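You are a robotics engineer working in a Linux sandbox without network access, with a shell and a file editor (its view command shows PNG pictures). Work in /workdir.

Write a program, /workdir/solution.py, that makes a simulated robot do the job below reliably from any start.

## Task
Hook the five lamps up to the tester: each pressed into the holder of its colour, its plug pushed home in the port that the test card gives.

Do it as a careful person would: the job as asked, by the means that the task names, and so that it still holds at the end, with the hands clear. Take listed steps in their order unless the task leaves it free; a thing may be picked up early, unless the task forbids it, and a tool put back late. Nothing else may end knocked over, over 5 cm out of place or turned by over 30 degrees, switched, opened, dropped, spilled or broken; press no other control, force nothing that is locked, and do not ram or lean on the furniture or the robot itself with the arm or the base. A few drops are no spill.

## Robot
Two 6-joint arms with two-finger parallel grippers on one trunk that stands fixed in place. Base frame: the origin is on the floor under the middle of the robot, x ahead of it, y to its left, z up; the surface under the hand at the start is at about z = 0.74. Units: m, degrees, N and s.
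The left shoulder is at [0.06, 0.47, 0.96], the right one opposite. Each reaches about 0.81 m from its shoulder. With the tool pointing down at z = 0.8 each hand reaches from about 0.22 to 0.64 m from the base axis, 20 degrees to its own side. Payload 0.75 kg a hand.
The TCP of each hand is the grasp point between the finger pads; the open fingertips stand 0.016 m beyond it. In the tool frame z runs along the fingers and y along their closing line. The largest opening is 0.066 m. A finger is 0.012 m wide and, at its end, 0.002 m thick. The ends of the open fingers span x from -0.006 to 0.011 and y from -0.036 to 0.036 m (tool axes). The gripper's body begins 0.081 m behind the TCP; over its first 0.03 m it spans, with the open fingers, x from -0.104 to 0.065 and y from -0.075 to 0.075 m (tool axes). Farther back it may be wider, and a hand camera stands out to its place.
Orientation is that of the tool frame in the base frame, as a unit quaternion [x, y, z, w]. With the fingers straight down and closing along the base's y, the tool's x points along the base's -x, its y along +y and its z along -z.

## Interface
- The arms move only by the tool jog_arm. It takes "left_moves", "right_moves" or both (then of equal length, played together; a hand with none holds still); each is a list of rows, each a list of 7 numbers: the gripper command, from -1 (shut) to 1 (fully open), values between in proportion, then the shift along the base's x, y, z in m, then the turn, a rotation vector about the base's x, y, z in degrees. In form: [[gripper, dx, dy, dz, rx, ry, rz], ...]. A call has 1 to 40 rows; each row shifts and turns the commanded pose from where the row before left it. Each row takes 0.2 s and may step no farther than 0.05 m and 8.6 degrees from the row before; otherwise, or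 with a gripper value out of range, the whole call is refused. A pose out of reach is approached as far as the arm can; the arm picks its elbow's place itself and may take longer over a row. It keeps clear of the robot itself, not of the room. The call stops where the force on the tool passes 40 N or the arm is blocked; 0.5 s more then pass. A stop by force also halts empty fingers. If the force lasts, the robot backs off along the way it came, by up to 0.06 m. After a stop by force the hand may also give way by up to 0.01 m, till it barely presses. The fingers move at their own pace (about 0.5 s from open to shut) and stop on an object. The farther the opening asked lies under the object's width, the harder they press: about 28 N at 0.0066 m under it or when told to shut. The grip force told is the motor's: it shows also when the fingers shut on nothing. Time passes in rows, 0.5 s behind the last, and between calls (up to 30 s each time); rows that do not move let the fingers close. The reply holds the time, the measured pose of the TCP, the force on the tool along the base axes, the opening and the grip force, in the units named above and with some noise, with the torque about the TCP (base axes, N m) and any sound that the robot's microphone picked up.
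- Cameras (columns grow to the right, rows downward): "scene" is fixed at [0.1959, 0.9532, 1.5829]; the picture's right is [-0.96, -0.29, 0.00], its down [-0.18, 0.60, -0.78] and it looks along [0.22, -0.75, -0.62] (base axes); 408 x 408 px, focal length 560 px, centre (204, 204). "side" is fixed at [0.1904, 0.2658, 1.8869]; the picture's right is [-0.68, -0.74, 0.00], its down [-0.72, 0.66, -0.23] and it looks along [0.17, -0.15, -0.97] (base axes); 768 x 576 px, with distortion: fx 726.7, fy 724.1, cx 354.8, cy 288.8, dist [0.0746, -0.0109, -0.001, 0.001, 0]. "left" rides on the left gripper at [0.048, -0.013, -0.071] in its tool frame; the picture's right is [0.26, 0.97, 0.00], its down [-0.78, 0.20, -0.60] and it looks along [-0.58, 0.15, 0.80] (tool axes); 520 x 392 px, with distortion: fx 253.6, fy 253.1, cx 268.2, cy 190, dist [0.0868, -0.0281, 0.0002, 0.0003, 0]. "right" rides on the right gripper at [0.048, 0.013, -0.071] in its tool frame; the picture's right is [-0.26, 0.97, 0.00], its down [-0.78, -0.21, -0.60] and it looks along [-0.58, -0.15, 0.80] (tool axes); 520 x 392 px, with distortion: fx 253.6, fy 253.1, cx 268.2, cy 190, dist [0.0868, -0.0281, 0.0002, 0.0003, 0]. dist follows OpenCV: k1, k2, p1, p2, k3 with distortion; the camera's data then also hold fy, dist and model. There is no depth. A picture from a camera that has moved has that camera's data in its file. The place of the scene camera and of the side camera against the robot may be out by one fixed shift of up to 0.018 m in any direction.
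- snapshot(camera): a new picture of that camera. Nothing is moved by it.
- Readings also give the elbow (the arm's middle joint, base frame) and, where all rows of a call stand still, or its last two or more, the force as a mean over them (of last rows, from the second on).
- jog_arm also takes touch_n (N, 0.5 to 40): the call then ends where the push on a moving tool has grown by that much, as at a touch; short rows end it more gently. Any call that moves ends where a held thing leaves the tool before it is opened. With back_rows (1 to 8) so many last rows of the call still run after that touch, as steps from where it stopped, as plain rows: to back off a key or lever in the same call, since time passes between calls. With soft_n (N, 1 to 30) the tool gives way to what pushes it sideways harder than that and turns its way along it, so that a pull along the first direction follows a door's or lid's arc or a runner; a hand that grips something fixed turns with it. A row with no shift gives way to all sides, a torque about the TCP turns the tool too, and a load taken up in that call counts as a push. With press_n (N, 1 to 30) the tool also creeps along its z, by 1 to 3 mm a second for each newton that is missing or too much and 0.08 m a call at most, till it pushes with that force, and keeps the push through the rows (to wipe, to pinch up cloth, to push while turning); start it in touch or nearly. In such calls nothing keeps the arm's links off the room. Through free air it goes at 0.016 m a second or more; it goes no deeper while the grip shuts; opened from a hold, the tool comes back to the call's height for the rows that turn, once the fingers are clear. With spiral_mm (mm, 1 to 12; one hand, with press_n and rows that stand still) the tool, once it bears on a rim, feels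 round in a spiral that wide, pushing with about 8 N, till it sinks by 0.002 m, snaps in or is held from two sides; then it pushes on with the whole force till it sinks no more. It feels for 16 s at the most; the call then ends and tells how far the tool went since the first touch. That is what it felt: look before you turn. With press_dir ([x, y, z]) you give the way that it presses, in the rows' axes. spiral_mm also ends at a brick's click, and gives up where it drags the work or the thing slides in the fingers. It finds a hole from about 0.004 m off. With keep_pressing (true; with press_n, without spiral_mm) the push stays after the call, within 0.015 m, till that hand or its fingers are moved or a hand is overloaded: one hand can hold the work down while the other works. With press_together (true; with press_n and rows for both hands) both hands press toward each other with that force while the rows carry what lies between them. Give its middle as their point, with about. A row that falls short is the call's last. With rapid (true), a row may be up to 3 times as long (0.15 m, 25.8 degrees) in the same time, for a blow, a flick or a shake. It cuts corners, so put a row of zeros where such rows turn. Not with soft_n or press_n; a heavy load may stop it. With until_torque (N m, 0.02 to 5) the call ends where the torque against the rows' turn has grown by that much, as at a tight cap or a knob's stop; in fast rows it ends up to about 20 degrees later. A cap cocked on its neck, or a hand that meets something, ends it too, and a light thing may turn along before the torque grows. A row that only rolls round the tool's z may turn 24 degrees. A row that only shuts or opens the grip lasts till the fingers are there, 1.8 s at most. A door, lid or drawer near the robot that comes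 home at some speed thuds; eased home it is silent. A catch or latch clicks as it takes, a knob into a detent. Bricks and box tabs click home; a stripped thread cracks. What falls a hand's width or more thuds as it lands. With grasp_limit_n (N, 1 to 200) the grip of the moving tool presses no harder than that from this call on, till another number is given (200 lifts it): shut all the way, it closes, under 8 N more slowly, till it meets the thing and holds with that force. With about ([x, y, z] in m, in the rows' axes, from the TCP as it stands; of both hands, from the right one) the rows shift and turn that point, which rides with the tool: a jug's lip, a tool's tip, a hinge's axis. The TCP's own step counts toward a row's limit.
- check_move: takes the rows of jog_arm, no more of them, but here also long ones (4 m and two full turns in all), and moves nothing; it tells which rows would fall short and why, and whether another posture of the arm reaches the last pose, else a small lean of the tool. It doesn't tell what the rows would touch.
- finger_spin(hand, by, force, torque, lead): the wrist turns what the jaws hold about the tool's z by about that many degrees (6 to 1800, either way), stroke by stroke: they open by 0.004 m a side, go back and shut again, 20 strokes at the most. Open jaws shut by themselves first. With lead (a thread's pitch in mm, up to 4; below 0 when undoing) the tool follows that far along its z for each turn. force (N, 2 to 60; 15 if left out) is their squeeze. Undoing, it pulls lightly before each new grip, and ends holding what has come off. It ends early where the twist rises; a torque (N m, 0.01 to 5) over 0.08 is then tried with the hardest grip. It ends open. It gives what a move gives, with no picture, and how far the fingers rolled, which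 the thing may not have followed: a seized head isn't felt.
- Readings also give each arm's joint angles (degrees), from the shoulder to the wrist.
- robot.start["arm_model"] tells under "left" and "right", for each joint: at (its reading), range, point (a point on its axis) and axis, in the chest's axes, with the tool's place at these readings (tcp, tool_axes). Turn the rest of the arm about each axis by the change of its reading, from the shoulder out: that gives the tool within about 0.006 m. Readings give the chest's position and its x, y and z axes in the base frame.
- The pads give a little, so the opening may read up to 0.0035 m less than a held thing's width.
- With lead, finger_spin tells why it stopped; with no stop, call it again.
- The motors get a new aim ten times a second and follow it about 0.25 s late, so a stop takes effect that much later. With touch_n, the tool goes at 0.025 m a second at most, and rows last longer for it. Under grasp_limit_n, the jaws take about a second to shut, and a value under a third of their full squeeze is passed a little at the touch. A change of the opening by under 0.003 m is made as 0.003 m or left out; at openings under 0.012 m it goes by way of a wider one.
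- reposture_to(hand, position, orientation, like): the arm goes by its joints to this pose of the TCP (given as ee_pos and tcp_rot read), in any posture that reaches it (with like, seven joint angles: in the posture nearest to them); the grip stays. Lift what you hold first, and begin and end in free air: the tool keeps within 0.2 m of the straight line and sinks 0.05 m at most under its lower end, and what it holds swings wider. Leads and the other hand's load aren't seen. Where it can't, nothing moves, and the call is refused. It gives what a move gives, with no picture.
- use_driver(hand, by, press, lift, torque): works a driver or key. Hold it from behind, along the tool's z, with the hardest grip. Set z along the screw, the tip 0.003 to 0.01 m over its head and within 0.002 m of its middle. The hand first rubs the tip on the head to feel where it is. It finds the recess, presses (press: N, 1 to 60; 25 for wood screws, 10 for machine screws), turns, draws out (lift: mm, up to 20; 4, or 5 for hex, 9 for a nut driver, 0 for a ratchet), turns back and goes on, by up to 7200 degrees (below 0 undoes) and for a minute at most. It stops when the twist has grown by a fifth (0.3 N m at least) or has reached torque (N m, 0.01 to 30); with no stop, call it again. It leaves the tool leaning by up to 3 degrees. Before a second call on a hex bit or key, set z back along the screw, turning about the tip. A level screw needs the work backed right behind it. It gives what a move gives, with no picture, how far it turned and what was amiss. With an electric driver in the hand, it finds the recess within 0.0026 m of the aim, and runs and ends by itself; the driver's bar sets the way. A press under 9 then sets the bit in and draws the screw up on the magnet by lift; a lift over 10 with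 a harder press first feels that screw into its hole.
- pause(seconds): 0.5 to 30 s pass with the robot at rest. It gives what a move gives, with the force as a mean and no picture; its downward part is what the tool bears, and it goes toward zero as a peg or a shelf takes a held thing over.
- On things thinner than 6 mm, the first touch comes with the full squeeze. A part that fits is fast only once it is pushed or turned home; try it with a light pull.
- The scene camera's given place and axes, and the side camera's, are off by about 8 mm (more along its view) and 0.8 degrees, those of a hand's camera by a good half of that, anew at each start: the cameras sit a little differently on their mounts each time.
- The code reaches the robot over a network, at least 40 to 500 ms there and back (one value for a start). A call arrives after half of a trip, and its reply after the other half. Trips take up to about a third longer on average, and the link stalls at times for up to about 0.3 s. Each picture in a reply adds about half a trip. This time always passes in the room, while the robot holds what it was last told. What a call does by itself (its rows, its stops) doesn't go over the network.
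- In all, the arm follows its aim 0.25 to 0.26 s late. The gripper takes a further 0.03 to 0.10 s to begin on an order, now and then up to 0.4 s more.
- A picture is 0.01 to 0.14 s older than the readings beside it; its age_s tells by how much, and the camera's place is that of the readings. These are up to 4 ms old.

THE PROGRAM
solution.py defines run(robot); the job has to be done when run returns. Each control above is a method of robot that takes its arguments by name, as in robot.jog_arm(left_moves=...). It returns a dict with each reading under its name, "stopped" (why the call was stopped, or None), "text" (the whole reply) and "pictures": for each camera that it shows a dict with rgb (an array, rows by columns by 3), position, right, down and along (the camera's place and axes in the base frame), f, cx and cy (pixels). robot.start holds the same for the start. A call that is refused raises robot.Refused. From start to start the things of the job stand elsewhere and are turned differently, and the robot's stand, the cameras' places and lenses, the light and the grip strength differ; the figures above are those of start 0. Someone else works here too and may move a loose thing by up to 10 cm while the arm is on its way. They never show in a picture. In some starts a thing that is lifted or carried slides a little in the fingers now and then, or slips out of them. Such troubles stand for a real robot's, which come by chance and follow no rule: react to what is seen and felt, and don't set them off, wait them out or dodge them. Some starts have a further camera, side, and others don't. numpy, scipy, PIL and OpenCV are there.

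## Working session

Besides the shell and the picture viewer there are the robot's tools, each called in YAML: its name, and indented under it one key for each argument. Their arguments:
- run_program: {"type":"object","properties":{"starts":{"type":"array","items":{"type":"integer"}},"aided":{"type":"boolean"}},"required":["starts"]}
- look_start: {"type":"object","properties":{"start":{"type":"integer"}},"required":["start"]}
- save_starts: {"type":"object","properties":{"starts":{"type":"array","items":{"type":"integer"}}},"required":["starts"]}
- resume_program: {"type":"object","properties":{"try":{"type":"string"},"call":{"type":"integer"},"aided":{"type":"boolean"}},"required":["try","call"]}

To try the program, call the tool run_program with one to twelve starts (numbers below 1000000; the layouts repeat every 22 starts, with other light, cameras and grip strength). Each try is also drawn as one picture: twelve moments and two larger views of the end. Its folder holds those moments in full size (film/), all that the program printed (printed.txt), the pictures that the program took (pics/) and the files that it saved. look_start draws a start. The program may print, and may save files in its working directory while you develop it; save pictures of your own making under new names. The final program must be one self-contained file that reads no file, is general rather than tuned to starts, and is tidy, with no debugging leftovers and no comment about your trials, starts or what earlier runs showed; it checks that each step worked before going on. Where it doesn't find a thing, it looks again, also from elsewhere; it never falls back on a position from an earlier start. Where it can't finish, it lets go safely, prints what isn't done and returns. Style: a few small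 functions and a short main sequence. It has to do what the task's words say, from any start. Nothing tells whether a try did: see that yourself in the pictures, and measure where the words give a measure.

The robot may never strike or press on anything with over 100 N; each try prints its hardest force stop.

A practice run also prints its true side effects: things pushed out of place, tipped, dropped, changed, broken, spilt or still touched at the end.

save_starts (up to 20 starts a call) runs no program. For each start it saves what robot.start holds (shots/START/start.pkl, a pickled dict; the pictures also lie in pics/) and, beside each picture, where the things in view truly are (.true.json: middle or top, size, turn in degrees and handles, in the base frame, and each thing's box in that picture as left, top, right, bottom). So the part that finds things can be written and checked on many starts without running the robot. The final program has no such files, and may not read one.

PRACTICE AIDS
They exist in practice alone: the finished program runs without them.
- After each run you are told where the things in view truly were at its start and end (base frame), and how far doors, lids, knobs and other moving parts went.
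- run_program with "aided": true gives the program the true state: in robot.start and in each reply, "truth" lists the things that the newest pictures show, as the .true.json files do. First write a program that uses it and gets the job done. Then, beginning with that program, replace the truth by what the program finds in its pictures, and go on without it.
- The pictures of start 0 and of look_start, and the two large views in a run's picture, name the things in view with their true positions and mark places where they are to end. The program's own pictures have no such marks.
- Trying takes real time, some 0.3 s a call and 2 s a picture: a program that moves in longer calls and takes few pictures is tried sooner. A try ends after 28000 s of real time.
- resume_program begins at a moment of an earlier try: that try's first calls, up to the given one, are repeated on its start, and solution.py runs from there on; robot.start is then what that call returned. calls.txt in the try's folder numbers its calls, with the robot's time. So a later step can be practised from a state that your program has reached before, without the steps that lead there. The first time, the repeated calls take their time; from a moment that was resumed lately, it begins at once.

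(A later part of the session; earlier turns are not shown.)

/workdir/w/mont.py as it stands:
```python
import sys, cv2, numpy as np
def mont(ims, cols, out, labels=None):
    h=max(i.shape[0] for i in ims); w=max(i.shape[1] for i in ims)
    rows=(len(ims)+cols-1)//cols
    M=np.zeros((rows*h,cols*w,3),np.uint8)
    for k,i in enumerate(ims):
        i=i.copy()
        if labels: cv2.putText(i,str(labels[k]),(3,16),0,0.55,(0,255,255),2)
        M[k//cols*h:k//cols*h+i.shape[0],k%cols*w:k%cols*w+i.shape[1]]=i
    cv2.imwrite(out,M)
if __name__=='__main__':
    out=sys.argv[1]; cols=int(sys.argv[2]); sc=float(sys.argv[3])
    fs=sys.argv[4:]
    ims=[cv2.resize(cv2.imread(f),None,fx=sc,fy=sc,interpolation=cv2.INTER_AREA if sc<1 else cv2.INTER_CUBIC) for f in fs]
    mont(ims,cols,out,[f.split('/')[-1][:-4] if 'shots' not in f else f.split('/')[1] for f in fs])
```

View /workdir/w/m2.png

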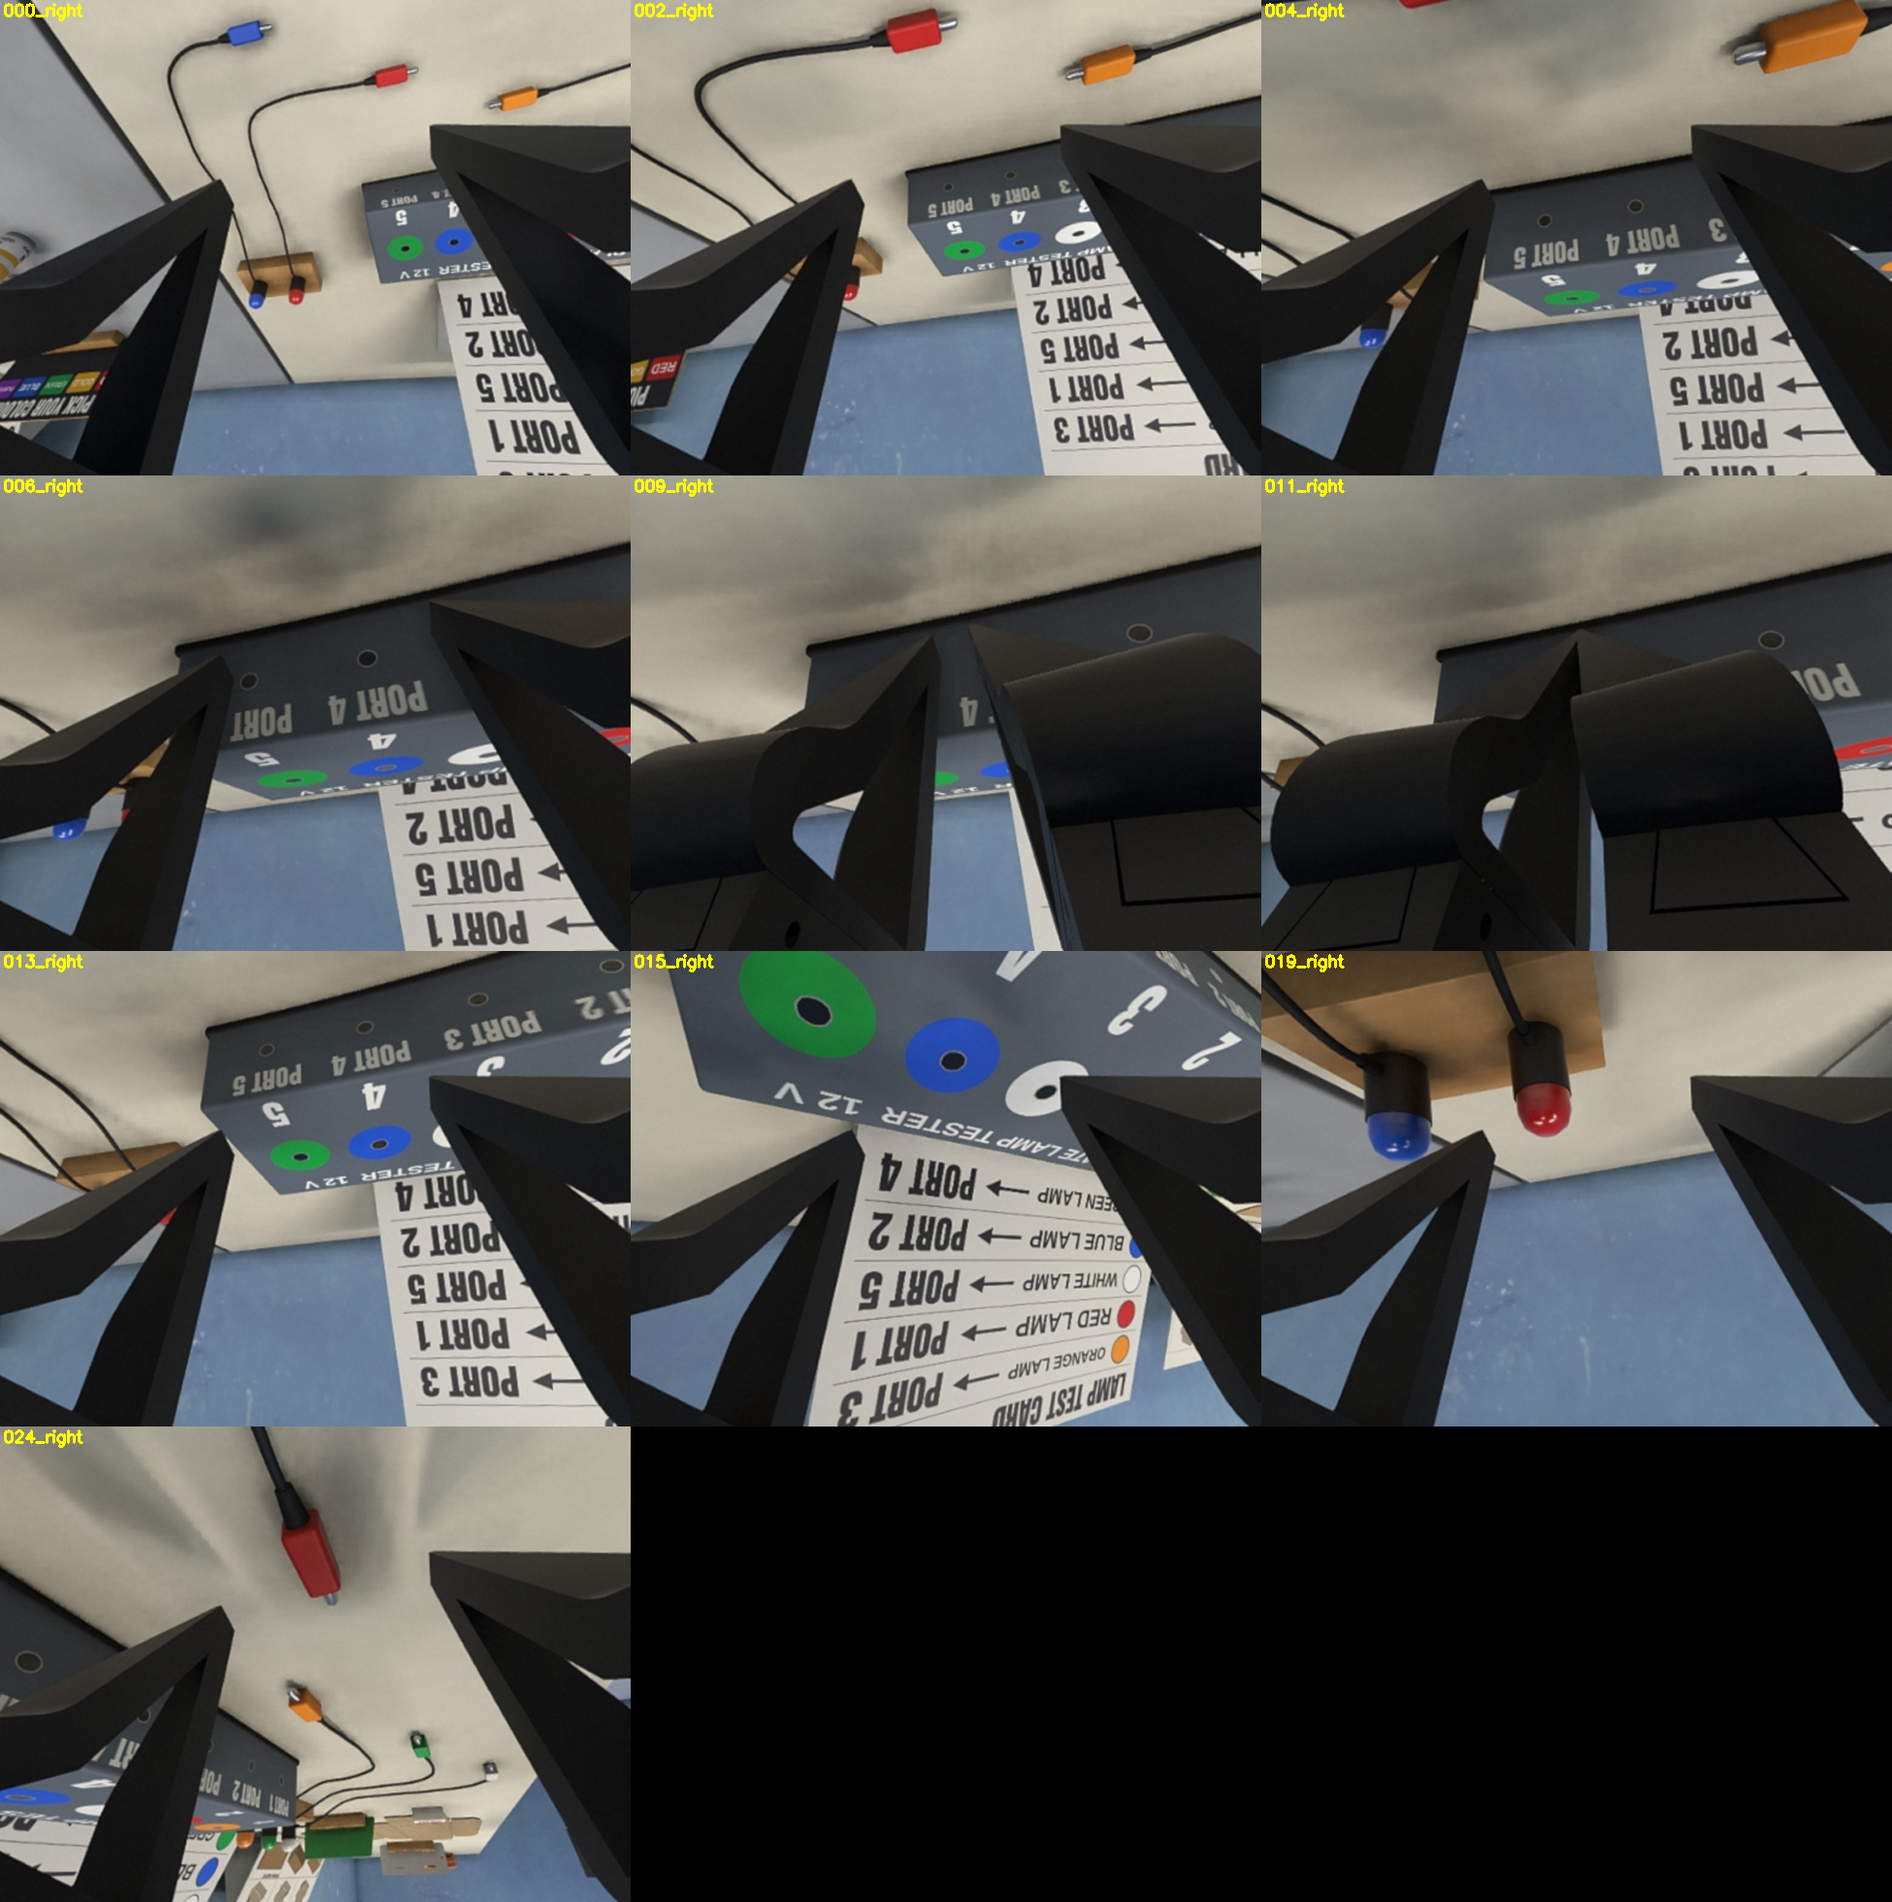

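```bash
cd /workdir
cat > w/kin.py <<'E'
import numpy as np
from scipy.spatial.transform import Rotation as Ro
def tool(yaw,tilt,roll=0):
    """yaw: heading of the lean; tilt: lean from straight down; roll about heading"""
    return Ro.from_euler('ZXY',[yaw,roll,180-tilt],degrees=True).as_matrix()
SH={'left':np.array([0.06,0.47,0.96]),'right':np.array([0.06,-0.47,0.96])}
def wrist_dist(h,p,R): return np.linalg.norm(p-0.2*R[:,2]-SH[h])
def cam_pose(pic): return np.c_[pic['right'],pic['down'],pic['along']], np.array(pic['position'])
def Kd(pic): return np.array([[pic['f'],0,pic['cx']],[0,pic.get('fy',pic['f']),pic['cy']],[0,0,1.]]), np.array(pic.get('dist',np.zeros(5)),float)
E
cat > solution.py <<'E'
import numpy as np, pickle, os, time, sys
sys.path.insert(0,'/workdir/w')
from kin import *
np.set_printoptions(precision=4,suppress=True,linewidth=200)
def run(robot):
    r0=robot.start
    cmd={h:(np.array(r0[h+'_ee_pos']),Ro.from_quat(r0[h+'_tcp_rot']).as_matrix()) for h in SH}
    log=[]; st={}
    def move(h,p,R,g=1):
        p0,R0=cmd[h]
        d=np.array(p)-p0; w=np.degrees(Ro.from_matrix(R@R0.T).as_rotvec())
        n=int(max(np.linalg.norm(d)/0.03,np.linalg.norm(w)/7))+1
        r=robot.jog_arm(**{h+'_moves':[[g,*(d/n),*(w/n)]]*n+[[g,0,0,0,0,0,0]]*2}); st['r']=r; cmd[h]=(np.array(p),R)
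        print(h,'want',np.array(p),'err',(r[h+'_ee_pos']-np.array(p))*1000,np.degrees(Ro.from_matrix(Ro.from_quat(r[h+'_tcp_rot']).as_matrix()@R.T).as_rotvec()),r['stopped'],r['time'],round(wrist_dist(h,np.array(p),R),3),r[h+'_ft_force'])
        return r
    def snap(c):
        r=robot.snapshot(camera=c); log.append((c,st['r'],r['pictures'][c],cmd[c],r.get('truth'))); return r
    T=np.array([0.504,-0.041,0.78])
    rng=np.random.default_rng(1)
    for h,sg in [('right',1),('left',-1)]:
        o='left' if h=='right' else 'right'
        move(o,[0.3,sg*0.4,1.0],tool(0,0))
        for k in range(22):
            while True:
                yaw=sg*rng.uniform(-15,60); tilt=rng.uniform(5,45)
                p=T+[rng.uniform(-0.14,0.02),rng.uniform(-0.1,0.1),rng.uniform(0.075,0.17)]
                R=tool(yaw,tilt)
                if wrist_dist(h,p,R)<0.585: break
            move(h,p,R); snap(h)
            if k%4==0:
                move(h,p+[0,0,0.003],R); snap(h)
                move(h,p+[0,0.003,0.003],R); snap(h)
    for h in SH:
        move(h,[0.40,0.45 if h=='left' else -0.15,0.87],tool(0,-5))
        for g in [1,0.6,0.2,-0.2,-0.37,-0.64,-1,1]:
            move(h,*cmd[h],g); snap(h)
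    pickle.dump(log,open('log.pkl','wb'))
E
```

```text
(no output)
```

run_program:
  starts: [19,41]
  aided: true

```text
start 19: the program ran to its end; ended at 172 s after 172 calls; force stops 0; side effects: none; picture: runs/004_start19/film.png
truly, at the start (base frame, m): orange lamp lead middle [0.378, 0.119, 0.747]; orange plate lamp middle [0.514, 0.155, 0.774], turned -97.0 degrees; orange lamp plug middle [0.322, -0.025, 0.746], turned -98.0 degrees; red lamp lead middle [0.383, -0.247, 0.747]; red plate lamp middle [0.536, -0.272, 0.774], turned -90.0 degrees; red lamp plug middle [0.311, -0.126, 0.746], turned -97.0 degrees; white lamp lead middle [0.361, 0.275, 0.747]; white plate lamp middle [0.526, 0.264, 0.774], turned -97.0 degrees; white lamp plug middle [0.238, 0.206, 0.746], turned 56.0 degrees; blue lamp lead middle [0.37, -0.319, 0.747]; blue plate lamp middle [0.536, -0.327, 0.774], turned -90.0 degrees; blue lamp plug middle [0.256, -0.236, 0.746], turned 123.0 degrees; green lamp lead middle [0.365, 0.202, 0.747]; green plate lamp middle [0.52, 0.209, 0.774], turned -97.0 degrees; green lamp plug middle [0.28, 0.091, 0.746], turned -89.0 degrees; lamp tester middle [0.504, -0.041, 0.768], turned -102.0 degrees
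truly, at the end (base frame, m): orange lamp lead middle [0.378, 0.119, 0.747]; orange plate lamp middle [0.514, 0.155, 0.774], turned -97.0 degrees; orange lamp plug middle [0.322, -0.025, 0.746], turned -98.0 degrees; red lamp lead middle [0.383, -0.247, 0.747]; red plate lamp middle [0.536, -0.272, 0.774], turned -90.0 degrees; red lamp plug middle [0.311, -0.126, 0.746], turned -97.0 degrees; white lamp lead middle [0.361, 0.275, 0.747]; white plate lamp middle [0.526, 0.264, 0.774], turned -97.0 degrees; white lamp plug middle [0.238, 0.206, 0.746], turned 56.0 degrees; blue lamp lead middle [0.37, -0.319, 0.747]; blue plate lamp middle [0.536, -0.327, 0.774], turned -90.0 degrees; blue lamp plug middle [0.256, -0.236, 0.746], turned 123.0 degrees; green lamp lead middle [0.365, 0.202, 0.747]; green plate lamp middle [0.52, 0.209, 0.774], turned -97.0 degrees; green lamp plug middle [0.28, 0.091, 0.746], turned -89.0 degrees; fixings packet middle [0.335, 0.42, 0.75], turned -4.0 degrees
ant [0.494  0.0549 0.8738] err [ -4.1915   3.8988 -13.7525] [ 0.9588  1.233  -0.6876] None 134.6 0.494 [10.0, -11.2, -4.0]
left want [0.494  0.0549 0.8768] err [ -4.4915   4.4988 -14.9525] [ 0.8344  1.2463 -0.3694] None 135.9 0.495 [5.3, -7.3, -5.1]
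left want [0.494  0.0579 0.8768] err [ -5.4915   2.2988 -14.0525] [ 0.7051  1.2593 -0.6647] None 137.2 0.492 [8.5, -11.5, -4.0]
left want [0.4254 0.0565 0.8936] err [-2.3425  4.6121 -9.5689] [ 0.335   1.3147 -0.1278] None 138.9 0.476 [6.5, -8.0, -3.4]
left want [0.4  0.45 0.87] err [-7.  -0.9  4.8] [-1.1398  0.1583  0.1645] None 142.8 0.374 [-6.9, -0.7, 0.1]
left want [0.4  0.45 0.87] err [-7.  -0.9  4.8] [-1.1398  0.1583  0.1645] None 144.0 0.374 [-7.4, -1.1, 0.0]
left want [0.4  0.45 0.87] err [-6.6 -0.8  4.6] [-1.1398  0.0438  0.1645] None 145.5 0.374 [-6.0, -0.1, 1.4]
left want [0.4  0.45 0.87] err [-8.1 -0.6  4. ] [-1.1396  0.6161  0.1644] None 147.0 0.374 [-7.9, 0.7, 0.5]
left want [0.4  0.45 0.87] err [-8.1 -0.5  3.6] [-1.1396  0.6161  0.1644] None 148.6 0.374 [-8.5, 0.2, -0.1]
left want [0.4  0.45 0.87] err [-8.3 -0.4  3.9] [-1.0301  0.7305  0.045 ] None 150.1 0.374 [-8.3, 0.3, -0.9]
left want [0.4  0.45 0.87] err [-8.4 -0.3  3.5] [-1.03    0.8449  0.045 ] None 151.6 0.374 [-9.2, 0.1, -0.2]
left want [0.4  0.45 0.87] err [-7.4 -0.1  3.3] [-1.0301  0.6161  0.045 ] None 153.2 0.374 [-6.5, 0.5, -0.4]
left want [0.4  0.45 0.87] err [-6.5 -0.1  3.6] [-1.0303  0.2728  0.045 ] None 155.7 0.374 [1.0, -0.1, 1.1]
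right want [ 0.4  -0.15  0.87] err [-2.6 -3.6  1.1] [ 0.1095 -0.1852 -0.1195] None 158.8 0.492 [-8.2, -9.3, -0.2]
right want [ 0.4  -0.15  0.87] err [-2.6 -3.6  1.1] [ 0.1095 -0.1852 -0.1195] None 160.0 0.492 [-6.9, -9.4, 0.1]
right want [ 0.4  -0.15  0.87] err [-2.5 -3.1  0.8] [-0.01    0.0438 -0.229 ] None 161.6 0.492 [-9.7, -8.9, -1.1]
right want [ 0.4  -0.15  0.87] err [-2.1 -2.4  0.7] [ 0.219  -0.0707 -0.239 ] None 163.1 0.492 [-2.8, -2.7, 0.3]
right want [ 0.4  -0.15  0.87] err [-1.8 -2.2  0.7] [ 0.0995 -0.2997 -0.3485] None 164.6 0.492 [-1.9, -2.0, 0.5]
right want [ 0.4  -0.15  0.87] err [-2.8 -2.7  0.9] [-0.1245  0.0438 -0.224 ] None 165.9 0.492 [-7.2, -6.9, -0.3]
right want [ 0.4  -0.15  0.87] err [-2.3 -2.1  0.9] [ 0.0995 -0.1852 -0.3485] None 167.4 0.492 [-1.5, -1.6, 2.1]
right want [ 0.4  -0.15  0.87] err [-2.8 -2.2  0.8] [ 0.1045  0.1583 -0.234 ] None 168.9 0.492 [-8.7, -6.8, 0.2]
right want [ 0.4  -0.15  0.87] err [-2.2 -1.3  0.7] [ 0.3335 -0.1852 -0.244 ] None 171.9 0.492 [3.2, 3.4, -0.9]

start 41: the program ran to its end; ended at 197 s after 172 calls; force stops 0; side effects: none; picture: runs/004_start41/film.png
truly, at the start (base frame, m): orange lamp lead middle [0.378, 0.118, 0.747]; orange plate lamp middle [0.514, 0.154, 0.774], turned -97.0 degrees; orange lamp plug middle [0.322, -0.025, 0.746], turned -98.0 degrees; red lamp lead middle [0.383, -0.247, 0.747]; red plate lamp middle [0.536, -0.272, 0.774], turned -90.0 degrees; red lamp plug middle [0.311, -0.126, 0.746], turned -97.0 degrees; white lamp lead middle [0.361, 0.275, 0.747]; white plate lamp middle [0.527, 0.264, 0.774], turned -97.0 degrees; white lamp plug middle [0.238, 0.206, 0.746], turned 56.0 degrees; blue lamp lead middle [0.37, -0.319, 0.747]; blue plate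 lamp middle [0.536, -0.327, 0.774], turned -90.0 degrees; blue lamp plug middle [0.256, -0.236, 0.746], turned 123.0 degrees; green lamp lead middle [0.366, 0.202, 0.747]; green plate lamp middle [0.52, 0.209, 0.774], turned -97.0 degrees; green lamp plug middle [0.28, 0.09, 0.746], turned -89.0 degrees; lamp tester middle [0.504, -0.041, 0.768], turned -102.0 degrees
truly, at the end (base frame, m): orange lamp lead middle [0.378, 0.118, 0.747]; orange plate lamp middle [0.514, 0.154, 0.774], turned -97.0 degrees; orange lamp plug middle [0.322, -0.025, 0.746], turned -98.0 degrees; red lamp lead middle [0.383, -0.247, 0.747]; red plate lamp middle [0.536, -0.272, 0.774], turned -90.0 degrees; red lamp plug middle [0.311, -0.126, 0.746], turned -97.0 degrees; white lamp lead middle [0.361, 0.275, 0.747]; white plate lamp middle [0.527, 0.264, 0.774], turned -97.0 degrees; white lamp plug middle [0.238, 0.206, 0.746], turned 56.0 degrees; blue lamp lead middle [0.37, -0.319, 0.747]; blue plate lamp middle [0.536, -0.327, 0.774], turned -90.0 degrees; blue lamp plug middle [0.256, -0.236, 0.746], turned 123.0 degrees; green lamp lead middle [0.366, 0.202, 0.747]; green plate lamp middle [0.52, 0.209, 0.774], turned -97.0 degrees; green lamp plug middle [0.28, 0.09, 0.746], turned -89.0 degrees; fixings packet middle [0.335, 0.42, 0.75], turned -4.0 degrees
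.5]
left want [0.494  0.0549 0.8738] err [ -3.8915   3.7988 -11.5525] [ 0.8646  0.9453 -0.8495] None 154.5 0.494 [9.3, -11.6, -4.1]
left want [0.494  0.0549 0.8768] err [ -4.1915   3.5988 -12.3525] [ 0.7056  0.8542 -0.7803] None 156.2 0.495 [7.6, -9.2, -4.8]
left want [0.494  0.0579 0.8768] err [ -4.9915   1.4988 -12.3525] [ 0.7205  1.0014 -0.7732] None 157.8 0.492 [8.8, -12.6, -3.8]
left want [0.4254 0.0565 0.8936] err [-1.2425  2.9121 -9.1689] [ 0.2996  0.9535 -0.24  ] None 159.8 0.476 [7.8, -11.1, -2.6]
left want [0.4  0.45 0.87] err [-7.5 -2.   4. ] [-1.0253  0.0438  0.1595] None 164.1 0.374 [-9.4, -0.2, 0.4]
left want [0.4  0.45 0.87] err [-7.5 -2.   4. ] [-1.0253  0.0438  0.1595] None 165.4 0.374 [-8.8, 0.4, -0.2]
left want [0.4  0.45 0.87] err [-7.5 -2.   4. ] [-1.0253  0.0438  0.1595] None 167.2 0.374 [-8.4, 0.2, 0.3]
left want [0.4  0.45 0.87] err [-7.5 -2.   4. ] [-1.0253  0.0438  0.1595] None 169.0 0.374 [-7.9, -0.5, 1.0]
left want [0.4  0.45 0.87] err [-7.5 -2.   4. ] [-1.0253  0.0438  0.1595] None 170.8 0.374 [-8.7, 0.2, 0.7]
left want [0.4  0.45 0.87] err [-7.5 -2.   4. ] [-1.0253  0.0438  0.1595] None 172.7 0.374 [-8.6, -0.5, 0.2]
left want [0.4  0.45 0.87] err [-7.5 -2.   4. ] [-1.0253  0.0438  0.1595] None 174.5 0.374 [-8.4, 0.1, 0.4]
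left want [0.4  0.45 0.87] err [-7.5 -2.   4. ] [-1.0253  0.0438  0.1595] None 176.3 0.374 [-8.7, 0.4, 0.8]
left want [0.4  0.45 0.87] err [-6.6 -2.2  4.1] [-1.0254 -0.0707  0.1595] None 178.8 0.374 [1.8, -1.1, 0.9]
right want [ 0.4  -0.15  0.87] err [-5.  -5.1  0.4] [-0.229  -0.0707  0.01  ] None 182.2 0.492 [-9.4, -8.3, -0.8]
right want [ 0.4  -0.15  0.87] err [-5.  -5.1  0.4] [-0.229  -0.0707  0.01  ] None 183.5 0.492 [-9.4, -8.9, 0.0]
right want [ 0.4  -0.15  0.87] err [-5.7 -4.4  0. ] [-0.01    0.0438 -0.229 ] None 185.3 0.492 [-9.5, -7.9, 1.7]
right want [ 0.4  -0.15  0.87] err [-5.3 -4.1  0. ] [ 0.1145  0.0438 -0.005 ] None 187.2 0.492 [-4.1, -4.2, 1.1]
right want [ 0.4  -0.15  0.87] err [-5.3 -4.6 -0.2] [-0.1145  0.0438  0.005 ] None 189.0 0.492 [-8.6, -8.6, -0.6]
right want [ 0.4  -0.15  0.87] err [-4.5 -4.1 -0.1] [0.     0.0438 0.    ] None 190.6 0.492 [-2.6, -2.6, 0.3]
right want [ 0.4  -0.15  0.87] err [-4.9 -3.8  0. ] [ 0.1145  0.0438 -0.005 ] None 192.4 0.492 [-3.7, -4.1, 0.5]
right want [ 0.4  -0.15  0.87] err [-5.1 -4.5  0.1] [-0.1145  0.0438  0.005 ] None 194.1 0.492 [-7.3, -7.3, -0.5]
right want [ 0.4  -0.15  0.87] err [-4.8 -4.3  0.1] [0.     0.0438 0.    ] None 196.9 0.492 [4.2, 3.3, 0.4]
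```

```bash
cd /workdir; head -36 runs/004_start19/printed.txt | cut -c1-140; cat > w/t3.py <<'E'
import sys; sys.path.insert(0,'w')
import pickle,cv2,numpy as np
from mont import mont
L=pickle.load(open('runs/004_start19/log.pkl','rb'))
idx=[0,3,4,5,6,9,10,11,12,15,34,37,38,39,40,43]
mont([L[i][2]['rgb'][...,::-1] for i in idx],4,'w/m2.png',idx)
E
python3 w/t3.py; python3 -c "
import cv2; i=cv2.imread('/workdir/w/m2.png'); cv2.imwrite('/workdir/w/m2.png',cv2.resize(i,None,fx=.75,fy=.75,interpolation=cv2.INTER_AREA))"
```

```text
left want [0.3 0.4 1. ] err [ 0.7 -1.6  3.8] [-0.8021  0.1146  0.3438] None 3.2 0.347 [7.9, -3.7, 2.1]
right want [0.3871 0.0487 0.8846] err [-0.7655 -4.5299 -3.924 ] [-0.2893  0.2031  0.1977] None 5.8 0.511 [-5.1, -12.0, 1.1]
right want [0.3871 0.0487 0.8876] err [-1.2655 -4.1299 -6.924 ] [-0.456   0.3863  0.5279] None 7.1 0.512 [-3.5, -7.8, -1.6]
right want [0.3871 0.0517 0.8876] err [ 0.0345 -4.5299 -3.424 ] [-0.1133  0.1968  0.4062] None 8.4 0.515 [-5.4, -14.9, -0.1]
right want [ 0.4295 -0.0311  0.8576] err [ -1.5719  -2.2187 -11.0181] [-0.5908  0.2342  0.7099] None 10.3 0.478 [7.2, 11.9, -4.4]
right want [0.4168 0.0167 0.8838] err [-4.7571 -2.2857 -3.7035] [0.1731 0.8677 0.3565] None 12.2 0.527 [-8.6, -11.5, -0.1]
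right want [ 0.4285 -0.1003  0.8799] err [ -2.0981   0.209  -10.0198] [-0.1313  0.5609  0.5228] None 14.1 0.504 [10.7, 11.2, -3.5]
right want [ 0.4083 -0.1089  0.9471] err [ 0.9974 -0.5304 -6.5429] [-0.0825  1.233  -0.2382] None 16.1 0.445 [9.7, 9.6, -0.7]
right want [ 0.4083 -0.1089  0.9501] err [ 0.0974 -1.4304 -9.3429] [-0.1825  1.4343 -0.1154] None 17.4 0.446 [4.0, 4.6, -2.7]
right want [ 0.4083 -0.1059  0.9501] err [-0.4026 -3.9304 -9.1429] [-0.4421  1.3407  0.0449] None 18.6 0.448 [-0.4, -1.6, -3.7]
right want [ 0.4486 -0.0491  0.8609] err [-5.2743  0.3328 -2.4232] [ 0.4471  1.1564 -0.0339] None 20.6 0.559 [-12.3, -12.7, 0.4]
right want [ 0.4589 -0.089   0.9348] err [ 1.4294 -0.9195 -9.3887] [-0.5278  1.169   0.393 ] None 22.9 0.448 [8.2, 9.8, -1.9]
right want [ 0.4845 -0.1114  0.9329] err [-4.7848 -0.1844 -2.0645] [0.343  0.7274 0.3264] None 24.6 0.498 [-11.2, -8.1, -1.6]
right want [0.3947 0.0195 0.8732] err [-2.3586 -4.8728 -3.4758] [-0.3955  0.6666  0.3825] None 26.9 0.488 [-6.7, -12.0, 1.5]
right want [0.3947 0.0195 0.8762] err [-2.4586 -4.7728 -5.5758] [-0.292   0.8154  0.3245] None 28.2 0.488 [-6.2, -9.9, -0.2]
right want [0.3947 0.0225 0.8762] err [-0.3586 -4.9728 -3.0758] [-0.0526  0.6646  0.1294] None 29.5 0.491 [-6.5, -11.5, 0.7]
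right want [ 0.5072 -0.0565  0.911 ] err [-3.3545 -0.4434 -4.1027] [-0.4117 -0.1839  0.6929] None 31.8 0.571 [-12.3, -14.0, -1.5]
right want [ 0.487  -0.0987  0.934 ] err [ -1.9627   2.3651 -12.1711] [0.273  1.1772 0.4148] None 34.1 0.542 [13.2, 11.9, -0.7]
right want [ 0.3903 -0.066   0.8851] err [0.1788 0.2706 4.3099] [ 0.244  -0.8     0.5771] None 36.8 0.482 [0.6, -0.5, 3.2]
right want [ 0.4274 -0.1398  0.8799] err [-5.701  -0.5649 -0.837 ] [0.4712 0.9264 0.1553] None 39.5 0.467 [-6.6, -5.2, -0.5]
right want [ 0.4274 -0.1398  0.8829] err [-6.201  -0.9649 -3.737 ] [0.3272 0.9986 0.1476] None 40.9 0.467 [-6.9, -4.9, -1.1]
right want [ 0.4274 -0.1368  0.8829] err [-4.801  -2.7649 -0.637 ] [0.4712 0.9264 0.1553] None 42.2 0.469 [-7.7, -7.3, -1.3]
right want [ 0.4653 -0.0649  0.9239] err [-1.2056 -3.2849 -2.5029] [ 0.4668  0.3833 -0.1703] None 44.2 0.568 [-12.5, -14.7, -2.2]
right want [ 0.5028 -0.0146  0.932 ] err [-0.7713 -3.627  -4.7761] [-0.1197  1.143  -0.2343] None 46.1 0.583 [-14.2, -15.0, -2.7]
right want [0.3954 0.0582 0.8781] err [-3.9075 -2.4282 -4.5055] [-0.2116  0.022   0.1641] None 48.2 0.576 [-8.5, -19.0, -0.5]
right want [ 0.4313 -0.008   0.8983] err [ -2.2474   0.3032 -13.9133] [-1.0015  0.1535  0.5151] None 49.9 0.572 [11.2, 18.5, -0.9]
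right want [ 0.4313 -0.008   0.9013] err [ -3.3474  -1.1968 -16.8133] [-1.4023  0.3982  0.2082] None 51.2 0.573 [4.2, 6.1, -3.5]
right want [ 0.4313 -0.005   0.9013] err [ -2.2474  -2.7968 -10.8133] [-1.1419  0.273   0.0235] None 52.5 0.575 [-6.0, -8.9, -3.7]
right want [ 0.4802 -0.068   0.8976] err [ -3.1358   1.5985 -11.3976] [-0.3041  1.0396  0.194 ] None 54.9 0.471 [8.8, 10.8, -2.7]
right want [ 0.3965 -0.0842  0.8848] err [-1.3186 -3.6613 -0.0427] [-0.122   0.0305  0.081 ] None 57.0 0.501 [-7.8, -11.4, -0.8]
right want [ 0.5108 -0.0031  0.9025] err [-5.9308 -0.626  -6.5339] [0.0357 1.1183 0.0575] None 59.3 0.565 [-13.2, -13.7, -1.2]
right want [ 0.3981 -0.1145  0.9031] err [ 1.547  -0.8393 -6.0762] [-0.8777 -0.1747  0.2297] None 62.0 0.466 [8.6, 10.1, -1.7]
right want [ 0.3981 -0.1145  0.9061] err [ 0.647  -1.1393 -7.7762] [-0.9892 -0.1657  0.2055] None 63.4 0.467 [7.3, 8.8, -2.5]
right want [ 0.3981 -0.1115  0.9061] err [-1.153  -3.9393 -7.9762] [-1.2279 -0.0342  0.2666] None 64.8 0.469 [0.5, -1.1, -2.6]
right want [ 0.487  -0.0359  0.8692] err [-6.7035 -0.6259 -3.1596] [0.1857 1.121  0.2644] None 67.5 0.56 [-14.2, -13.2, -0.6]
right want [ 0.3 -0.4  1. ] err [0.1 3.4 5.2] [ 0.573  -0.3438  0.1146] None 71.7 0.347 [6.7, 4.4, 2.5]
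```

View /workdir/w/m2.png

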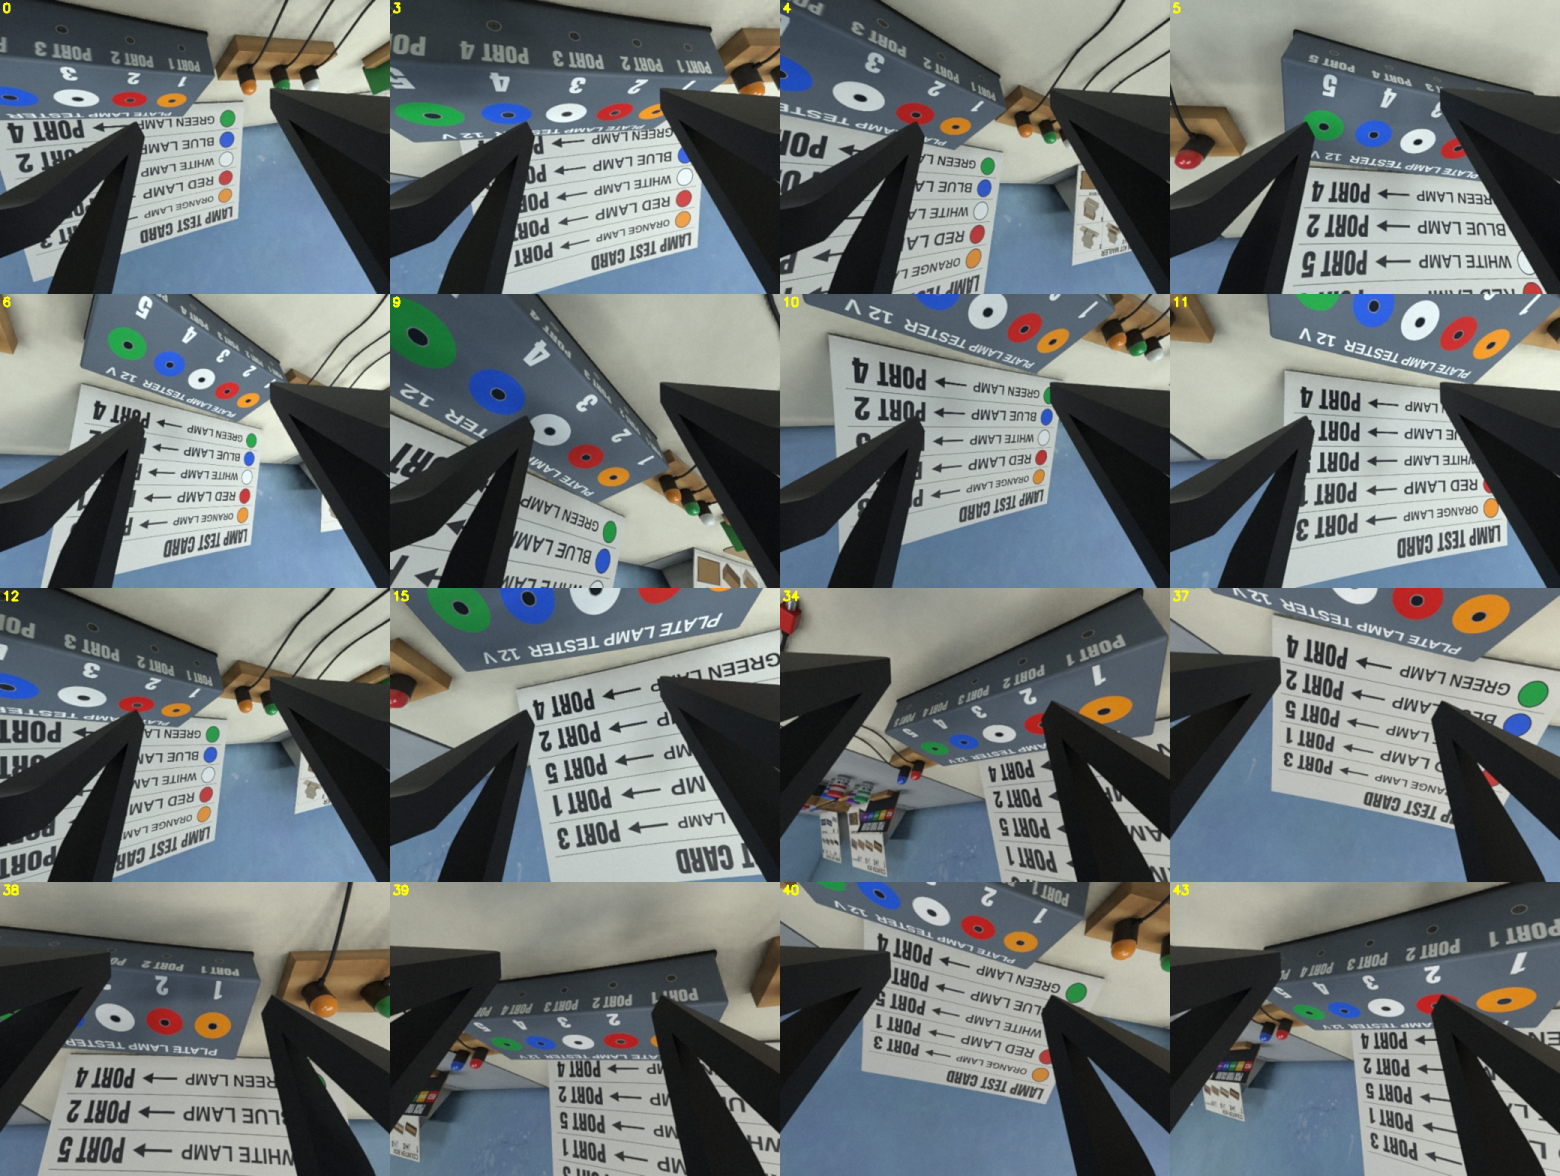

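```bash
cd /workdir; cat >> w/kin.py <<'E'
class Chain:
    def __init__(s,m):
        k=[0,1,3,4,5,6]
        s.k=k; s.q0=np.radians(np.array(m['at'])[k]); s.pt=np.array(m['point'])[k]+[0,0,0.96]; s.ax=np.array(m['axis'])[k]
        s.ax/=np.linalg.norm(s.ax,axis=1)[:,None]
        s.p=np.array(m['tcp'])+[0,0,0.96]; s.R=Ro.from_matrix(np.array(m['tool_axes']).T).as_matrix(); s.lim=np.radians(np.array(m['range'])[k])
    def fk(s,q):
        R=np.eye(3); t=np.zeros(3); A=[];P=[]
        for a,p,d in zip(s.ax,s.pt,q-s.q0):
            A.append(R@a); P.append(R@p+t)
            Rj=Ro.from_rotvec(a*d).as_matrix(); t=t+R@(p-Rj@p); R=R@Rj
        p=R@s.p+t; A=np.array(A); P=np.array(P)
        return p,R@s.R,np.r_[np.cross(A,p-P).T,A.T]
    def ik(s,p,R,q):
        for i in range(30):
            p1,R1,J=s.fk(q); e=np.r_[p-p1,Ro.from_matrix(R@R1.T).as_rotvec()]
            q=q+np.linalg.solve(J.T@J+1e-6*np.eye(6),J.T@e)
            if abs(e).max()<1e-7: break
        return q
E
cat > w/t4.py <<'E'
import sys; sys.path.insert(0,'w')
import pickle,cv2,numpy as np
from kin import *
np.set_printoptions(precision=2,suppress=True,linewidth=200)
s=sys.argv[1]
L=pickle.load(open(f'runs/004_start{s}/log.pkl','rb'))
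S=pickle.load(open(f'shots/19/start.pkl','rb'))
for h in ['right']:
    C=Chain(S['arm_model'][h]); qp=None
    for c,r,pic,cmd,_ in L[:34]:
        if c!=h: continue
        qr=np.radians(np.array(r[h+'_joint angles'])[C.k])
        p=np.array(r[h+'_ee_pos']); R=Ro.from_quat(r[h+'_tcp_rot']).as_matrix()
        q=C.ik(p,R,qr); qc=C.ik(*cmd,qr)
        J=C.fk(q)[2]; tau=J.T@np.r_[r[h+'_ft_force'],r[h+'_torque']]
        if qp is not None: print(np.degrees(qc-qp).round(1),'lag',np.degrees(qc-q),'tau',tau,'fk',abs(np.degrees(q-qr)).max().round(2))
        qp=qc
E
python3 w/t4.py 19
```

```text
[ 0.  -0.3 -0.1  0.3  0.3 -0.4] lag [ 0.21  0.19 -1.55  0.2   1.08 -0.06] tau [-0.74  1.58  2.9   0.43  1.41  0.01] fk 0.13
[ 0.1  0.5 -1.   0.3  0.4 -0.4] lag [ 0.33  0.57 -1.66  0.34  1.16 -0.21] tau [-2.07  1.14  4.24  0.52  2.59  0.05] fk 0.11
[-8.6 -4.3 12.   1.4 -5.2  0.9] lag [ 0.08 -0.73 -0.93  0.92  1.17 -0.5 ] tau [ 1.19  1.   -2.9  -0.37 -1.97 -0.05] fk 0.15
[ -2.2   3.5 -16.5  34.8   9.8 -53.2] lag [ 0.05  0.53 -1.55 -1.17  0.76  0.77] tau [0.09 1.09 3.94 0.18 2.47 0.03] fk 0.13
[-8.9 -6.2  8.3  3.3 14.3 11.2] lag [-0.03 -0.76 -0.66 -0.4   0.98  0.56] tau [ 0.29  0.32 -3.83 -0.21 -3.06 -0.14] fk 0.05
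[  0.5 -17.3  18.    0.2 -17.9 -19. ] lag [ 0.47 -0.9   0.3  -1.31 -0.26  0.82] tau [-0.24  0.23 -3.59  0.   -2.25  0.12] fk 0.2
[ 0.  -0.2 -0.3  0.1  0.5 -0.1] lag [ 0.52 -0.95 -0.12 -1.49  0.02  1.06] tau [ 0.1   1.11 -0.92  0.12 -0.99  0.09] fk 0.12
[ 0.3  0.4 -0.6 -0.2  0.2  0.4] lag [ 0.63 -0.61 -0.56 -1.34  0.01  1.29] tau [-0.41  1.71  1.6  -0.04  0.41  0.02] fk 0.11
[ -0.7  31.2 -39.3   6.3  27.8 -18.5] lag [-0.01  0.31 -1.04 -1.21  0.26  0.23] tau [ 0.24  1.46  4.51 -0.02  3.4   0.06] fk 0.19
[ -0.2 -26.   39.4 -20.  -43.8  34.9] lag [ 0.51 -1.12  0.38 -2.21 -0.11  2.44] tau [ 0.81  0.83 -2.77 -0.02 -1.63 -0.02] fk 0.15
[ -3.6   6.6 -15.5   8.   22.4  -2.4] lag [-0.04  0.46 -1.02 -1.01  0.35  0.58] tau [0.55 1.17 4.21 0.38 2.5  0.05] fk 0.14
[ 17.1   7.6   3.4 -16.9 -18.3  18.8] lag [ 0.26  0.48 -1.29 -1.04  0.46  1.17] tau [-0.75  0.48  3.78  0.22  2.24 -0.03] fk 0.18
[ 0.  -0.3 -0.1  0.3  0.4 -0.4] lag [ 0.29  0.29 -1.37 -1.08  0.74  1.02] tau [-0.24  1.05  3.54  0.27  1.78 -0.01] fk 0.09
[ 0.2  0.5 -0.8  0.1  0.4 -0.1] lag [ 0.47  0.44 -1.22 -1.06  0.71  0.99] tau [-0.68  0.59  3.59  0.26  1.97  0.04] fk 0.09
[-11.6  11.8 -32.9   7.2  38.   13.5] lag [-0.3   0.64 -2.04  0.49  1.25 -0.12] tau [-0.97  1.83  4.57  0.18  3.55 -0.15] fk 0.07
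[ -7.2 -11.6  14.5  18.4  -3.4 -49.6] lag [ 0.07 -1.01 -0.47 -1.17  0.79  0.68] tau [ 0.04 -0.39 -4.27 -0.03 -3.51  0.06] fk 0.13
[ 22.2  -2.5  21.4 -41.8  -7.6  88.8] lag [-0.15  0.66 -0.6   0.92  0.43 -0.34] tau [-0.36 -1.6  -0.9  -0.34  0.07 -0.03] fk 0.19
[-21.4  -6.7   4.6  42.3  -6.7 -90.2] lag [-0.    0.53 -1.   -1.25  0.11  0.72] tau [0.26 0.92 2.9  0.06 1.66 0.02] fk 0.13
[ 0.  -0.2 -0.2  0.   0.5 -0. ] lag [-0.03  0.32 -1.24 -1.16  0.41  0.63] tau [0.47 1.11 2.99 0.13 1.58 0.02] fk 0.07
[ 0.3  0.4 -0.6 -0.1  0.2  0.3] lag [ 0.28  0.69 -1.23 -1.31  0.18  1.02] tau [-0.04  1.37  3.77 -0.11  2.04 -0.07] fk 0.07
[  3.9  16.9 -38.   -3.1  25.2  24. ] lag [ 0.36  0.91 -2.11 -0.61  1.29  0.14] tau [-0.83  1.87  4.91 -0.12  3.74 -0.07] fk 0.11
[  0.8   5.2  -8.9  -0.7 -10.  -16.2] lag [ 0.41  0.1  -0.85 -0.83 -0.1   0.21] tau [-0.3   2.52  5.1   0.04  4.19  0.06] fk 0.14
[ 16.8   3.8   4.3 -17.8  -1.4  45.7] lag [-0.26  0.84 -2.46  0.35  1.26 -0.72] tau [-1.8   2.07  4.94  0.26  3.99  0.  ] fk 0.04
[-7.1 -4.4  2.6  4.8  7.8  5.9] lag [-0.32 -1.   -0.8   0.48  0.87 -0.15] tau [ 1.77 -1.16 -4.78 -0.17 -4.34 -0.11] fk 0.12
[ 0.  -0.1 -0.4  0.   0.5 -0.2] lag [-0.35 -1.09 -1.14  0.53  0.73 -0.47] tau [ 0.39  1.42 -0.65  0.02 -1.47 -0.06] fk 0.16
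[ 0.2  0.8 -1.5  0.   0.7 -0.1] lag [-0.17 -0.38 -1.34  0.46  0.52 -0.38] tau [-0.5   2.85  3.55  0.28  2.13  0.  ] fk 0.22
[ -9.6 -18.8  41.1  -7.4 -48.2 -27.9] lag [-0.18 -1.08 -0.08 -0.78  0.34  0.33] tau [ 0.84  0.65 -3.09 -0.11 -1.83  0.03] fk 0.08
[ 3.5  2.  -9.4 19.1 34.9  3.4] lag [ 0.13  0.62 -1.08  0.05  0.36  0.16] tau [-0.7   1.33  4.33 -0.24  2.64 -0.14] fk 0.07
[ -4.5  15.  -26.2   3.6 -10.4 -35.3] lag [-0.13  0.36 -1.69 -0.88  0.59  0.07] tau [-0.02  2.12  5.    0.07  3.6   0.06] fk 0.27
[  8.5 -21.9  37.3 -23.5   5.2  71.3] lag [-0.02 -0.85  0.03  0.78  0.14 -0.2 ] tau [ 0.47 -0.02 -3.59 -0.46 -2.53 -0.06] fk 0.14
[ 0.  -0.2 -0.2  0.1  0.4 -0.3] lag [-0.12 -0.91 -0.24  0.92  0.29 -0.45] tau [ 0.5   0.42 -2.85 -0.35 -2.25 -0.06] fk 0.12
[ 0.2  0.4 -0.7  0.1  0.3  0.1] lag [-0.11 -0.47 -0.97  0.94  0.33 -0.41] tau [-0.46  1.19  0.88  0.02  0.08 -0.04] fk 0.1
[ -9.8  22.2 -33.8  25.6   3.1 -75.2] lag [-0.1   0.61 -1.64 -1.08  0.38  0.42] tau [0.57 2.06 5.14 0.13 3.63 0.03] fk 0.17
```

```bash
cd /workdir; cat > w/t5.py <<'E'
import sys; sys.path.insert(0,'w')
import pickle,cv2,numpy as np
from mont import mont
L=pickle.load(open('runs/004_start19/log.pkl','rb'))
ims=[cv2.resize(L[i][2]['rgb'][:200,:,::-1],None,fx=3,fy=3,interpolation=cv2.INTER_CUBIC) for i in [3,5]]
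mont(ims,1,'w/m2.png')
E
python3 w/t5.py
```

```text
(no output)
```

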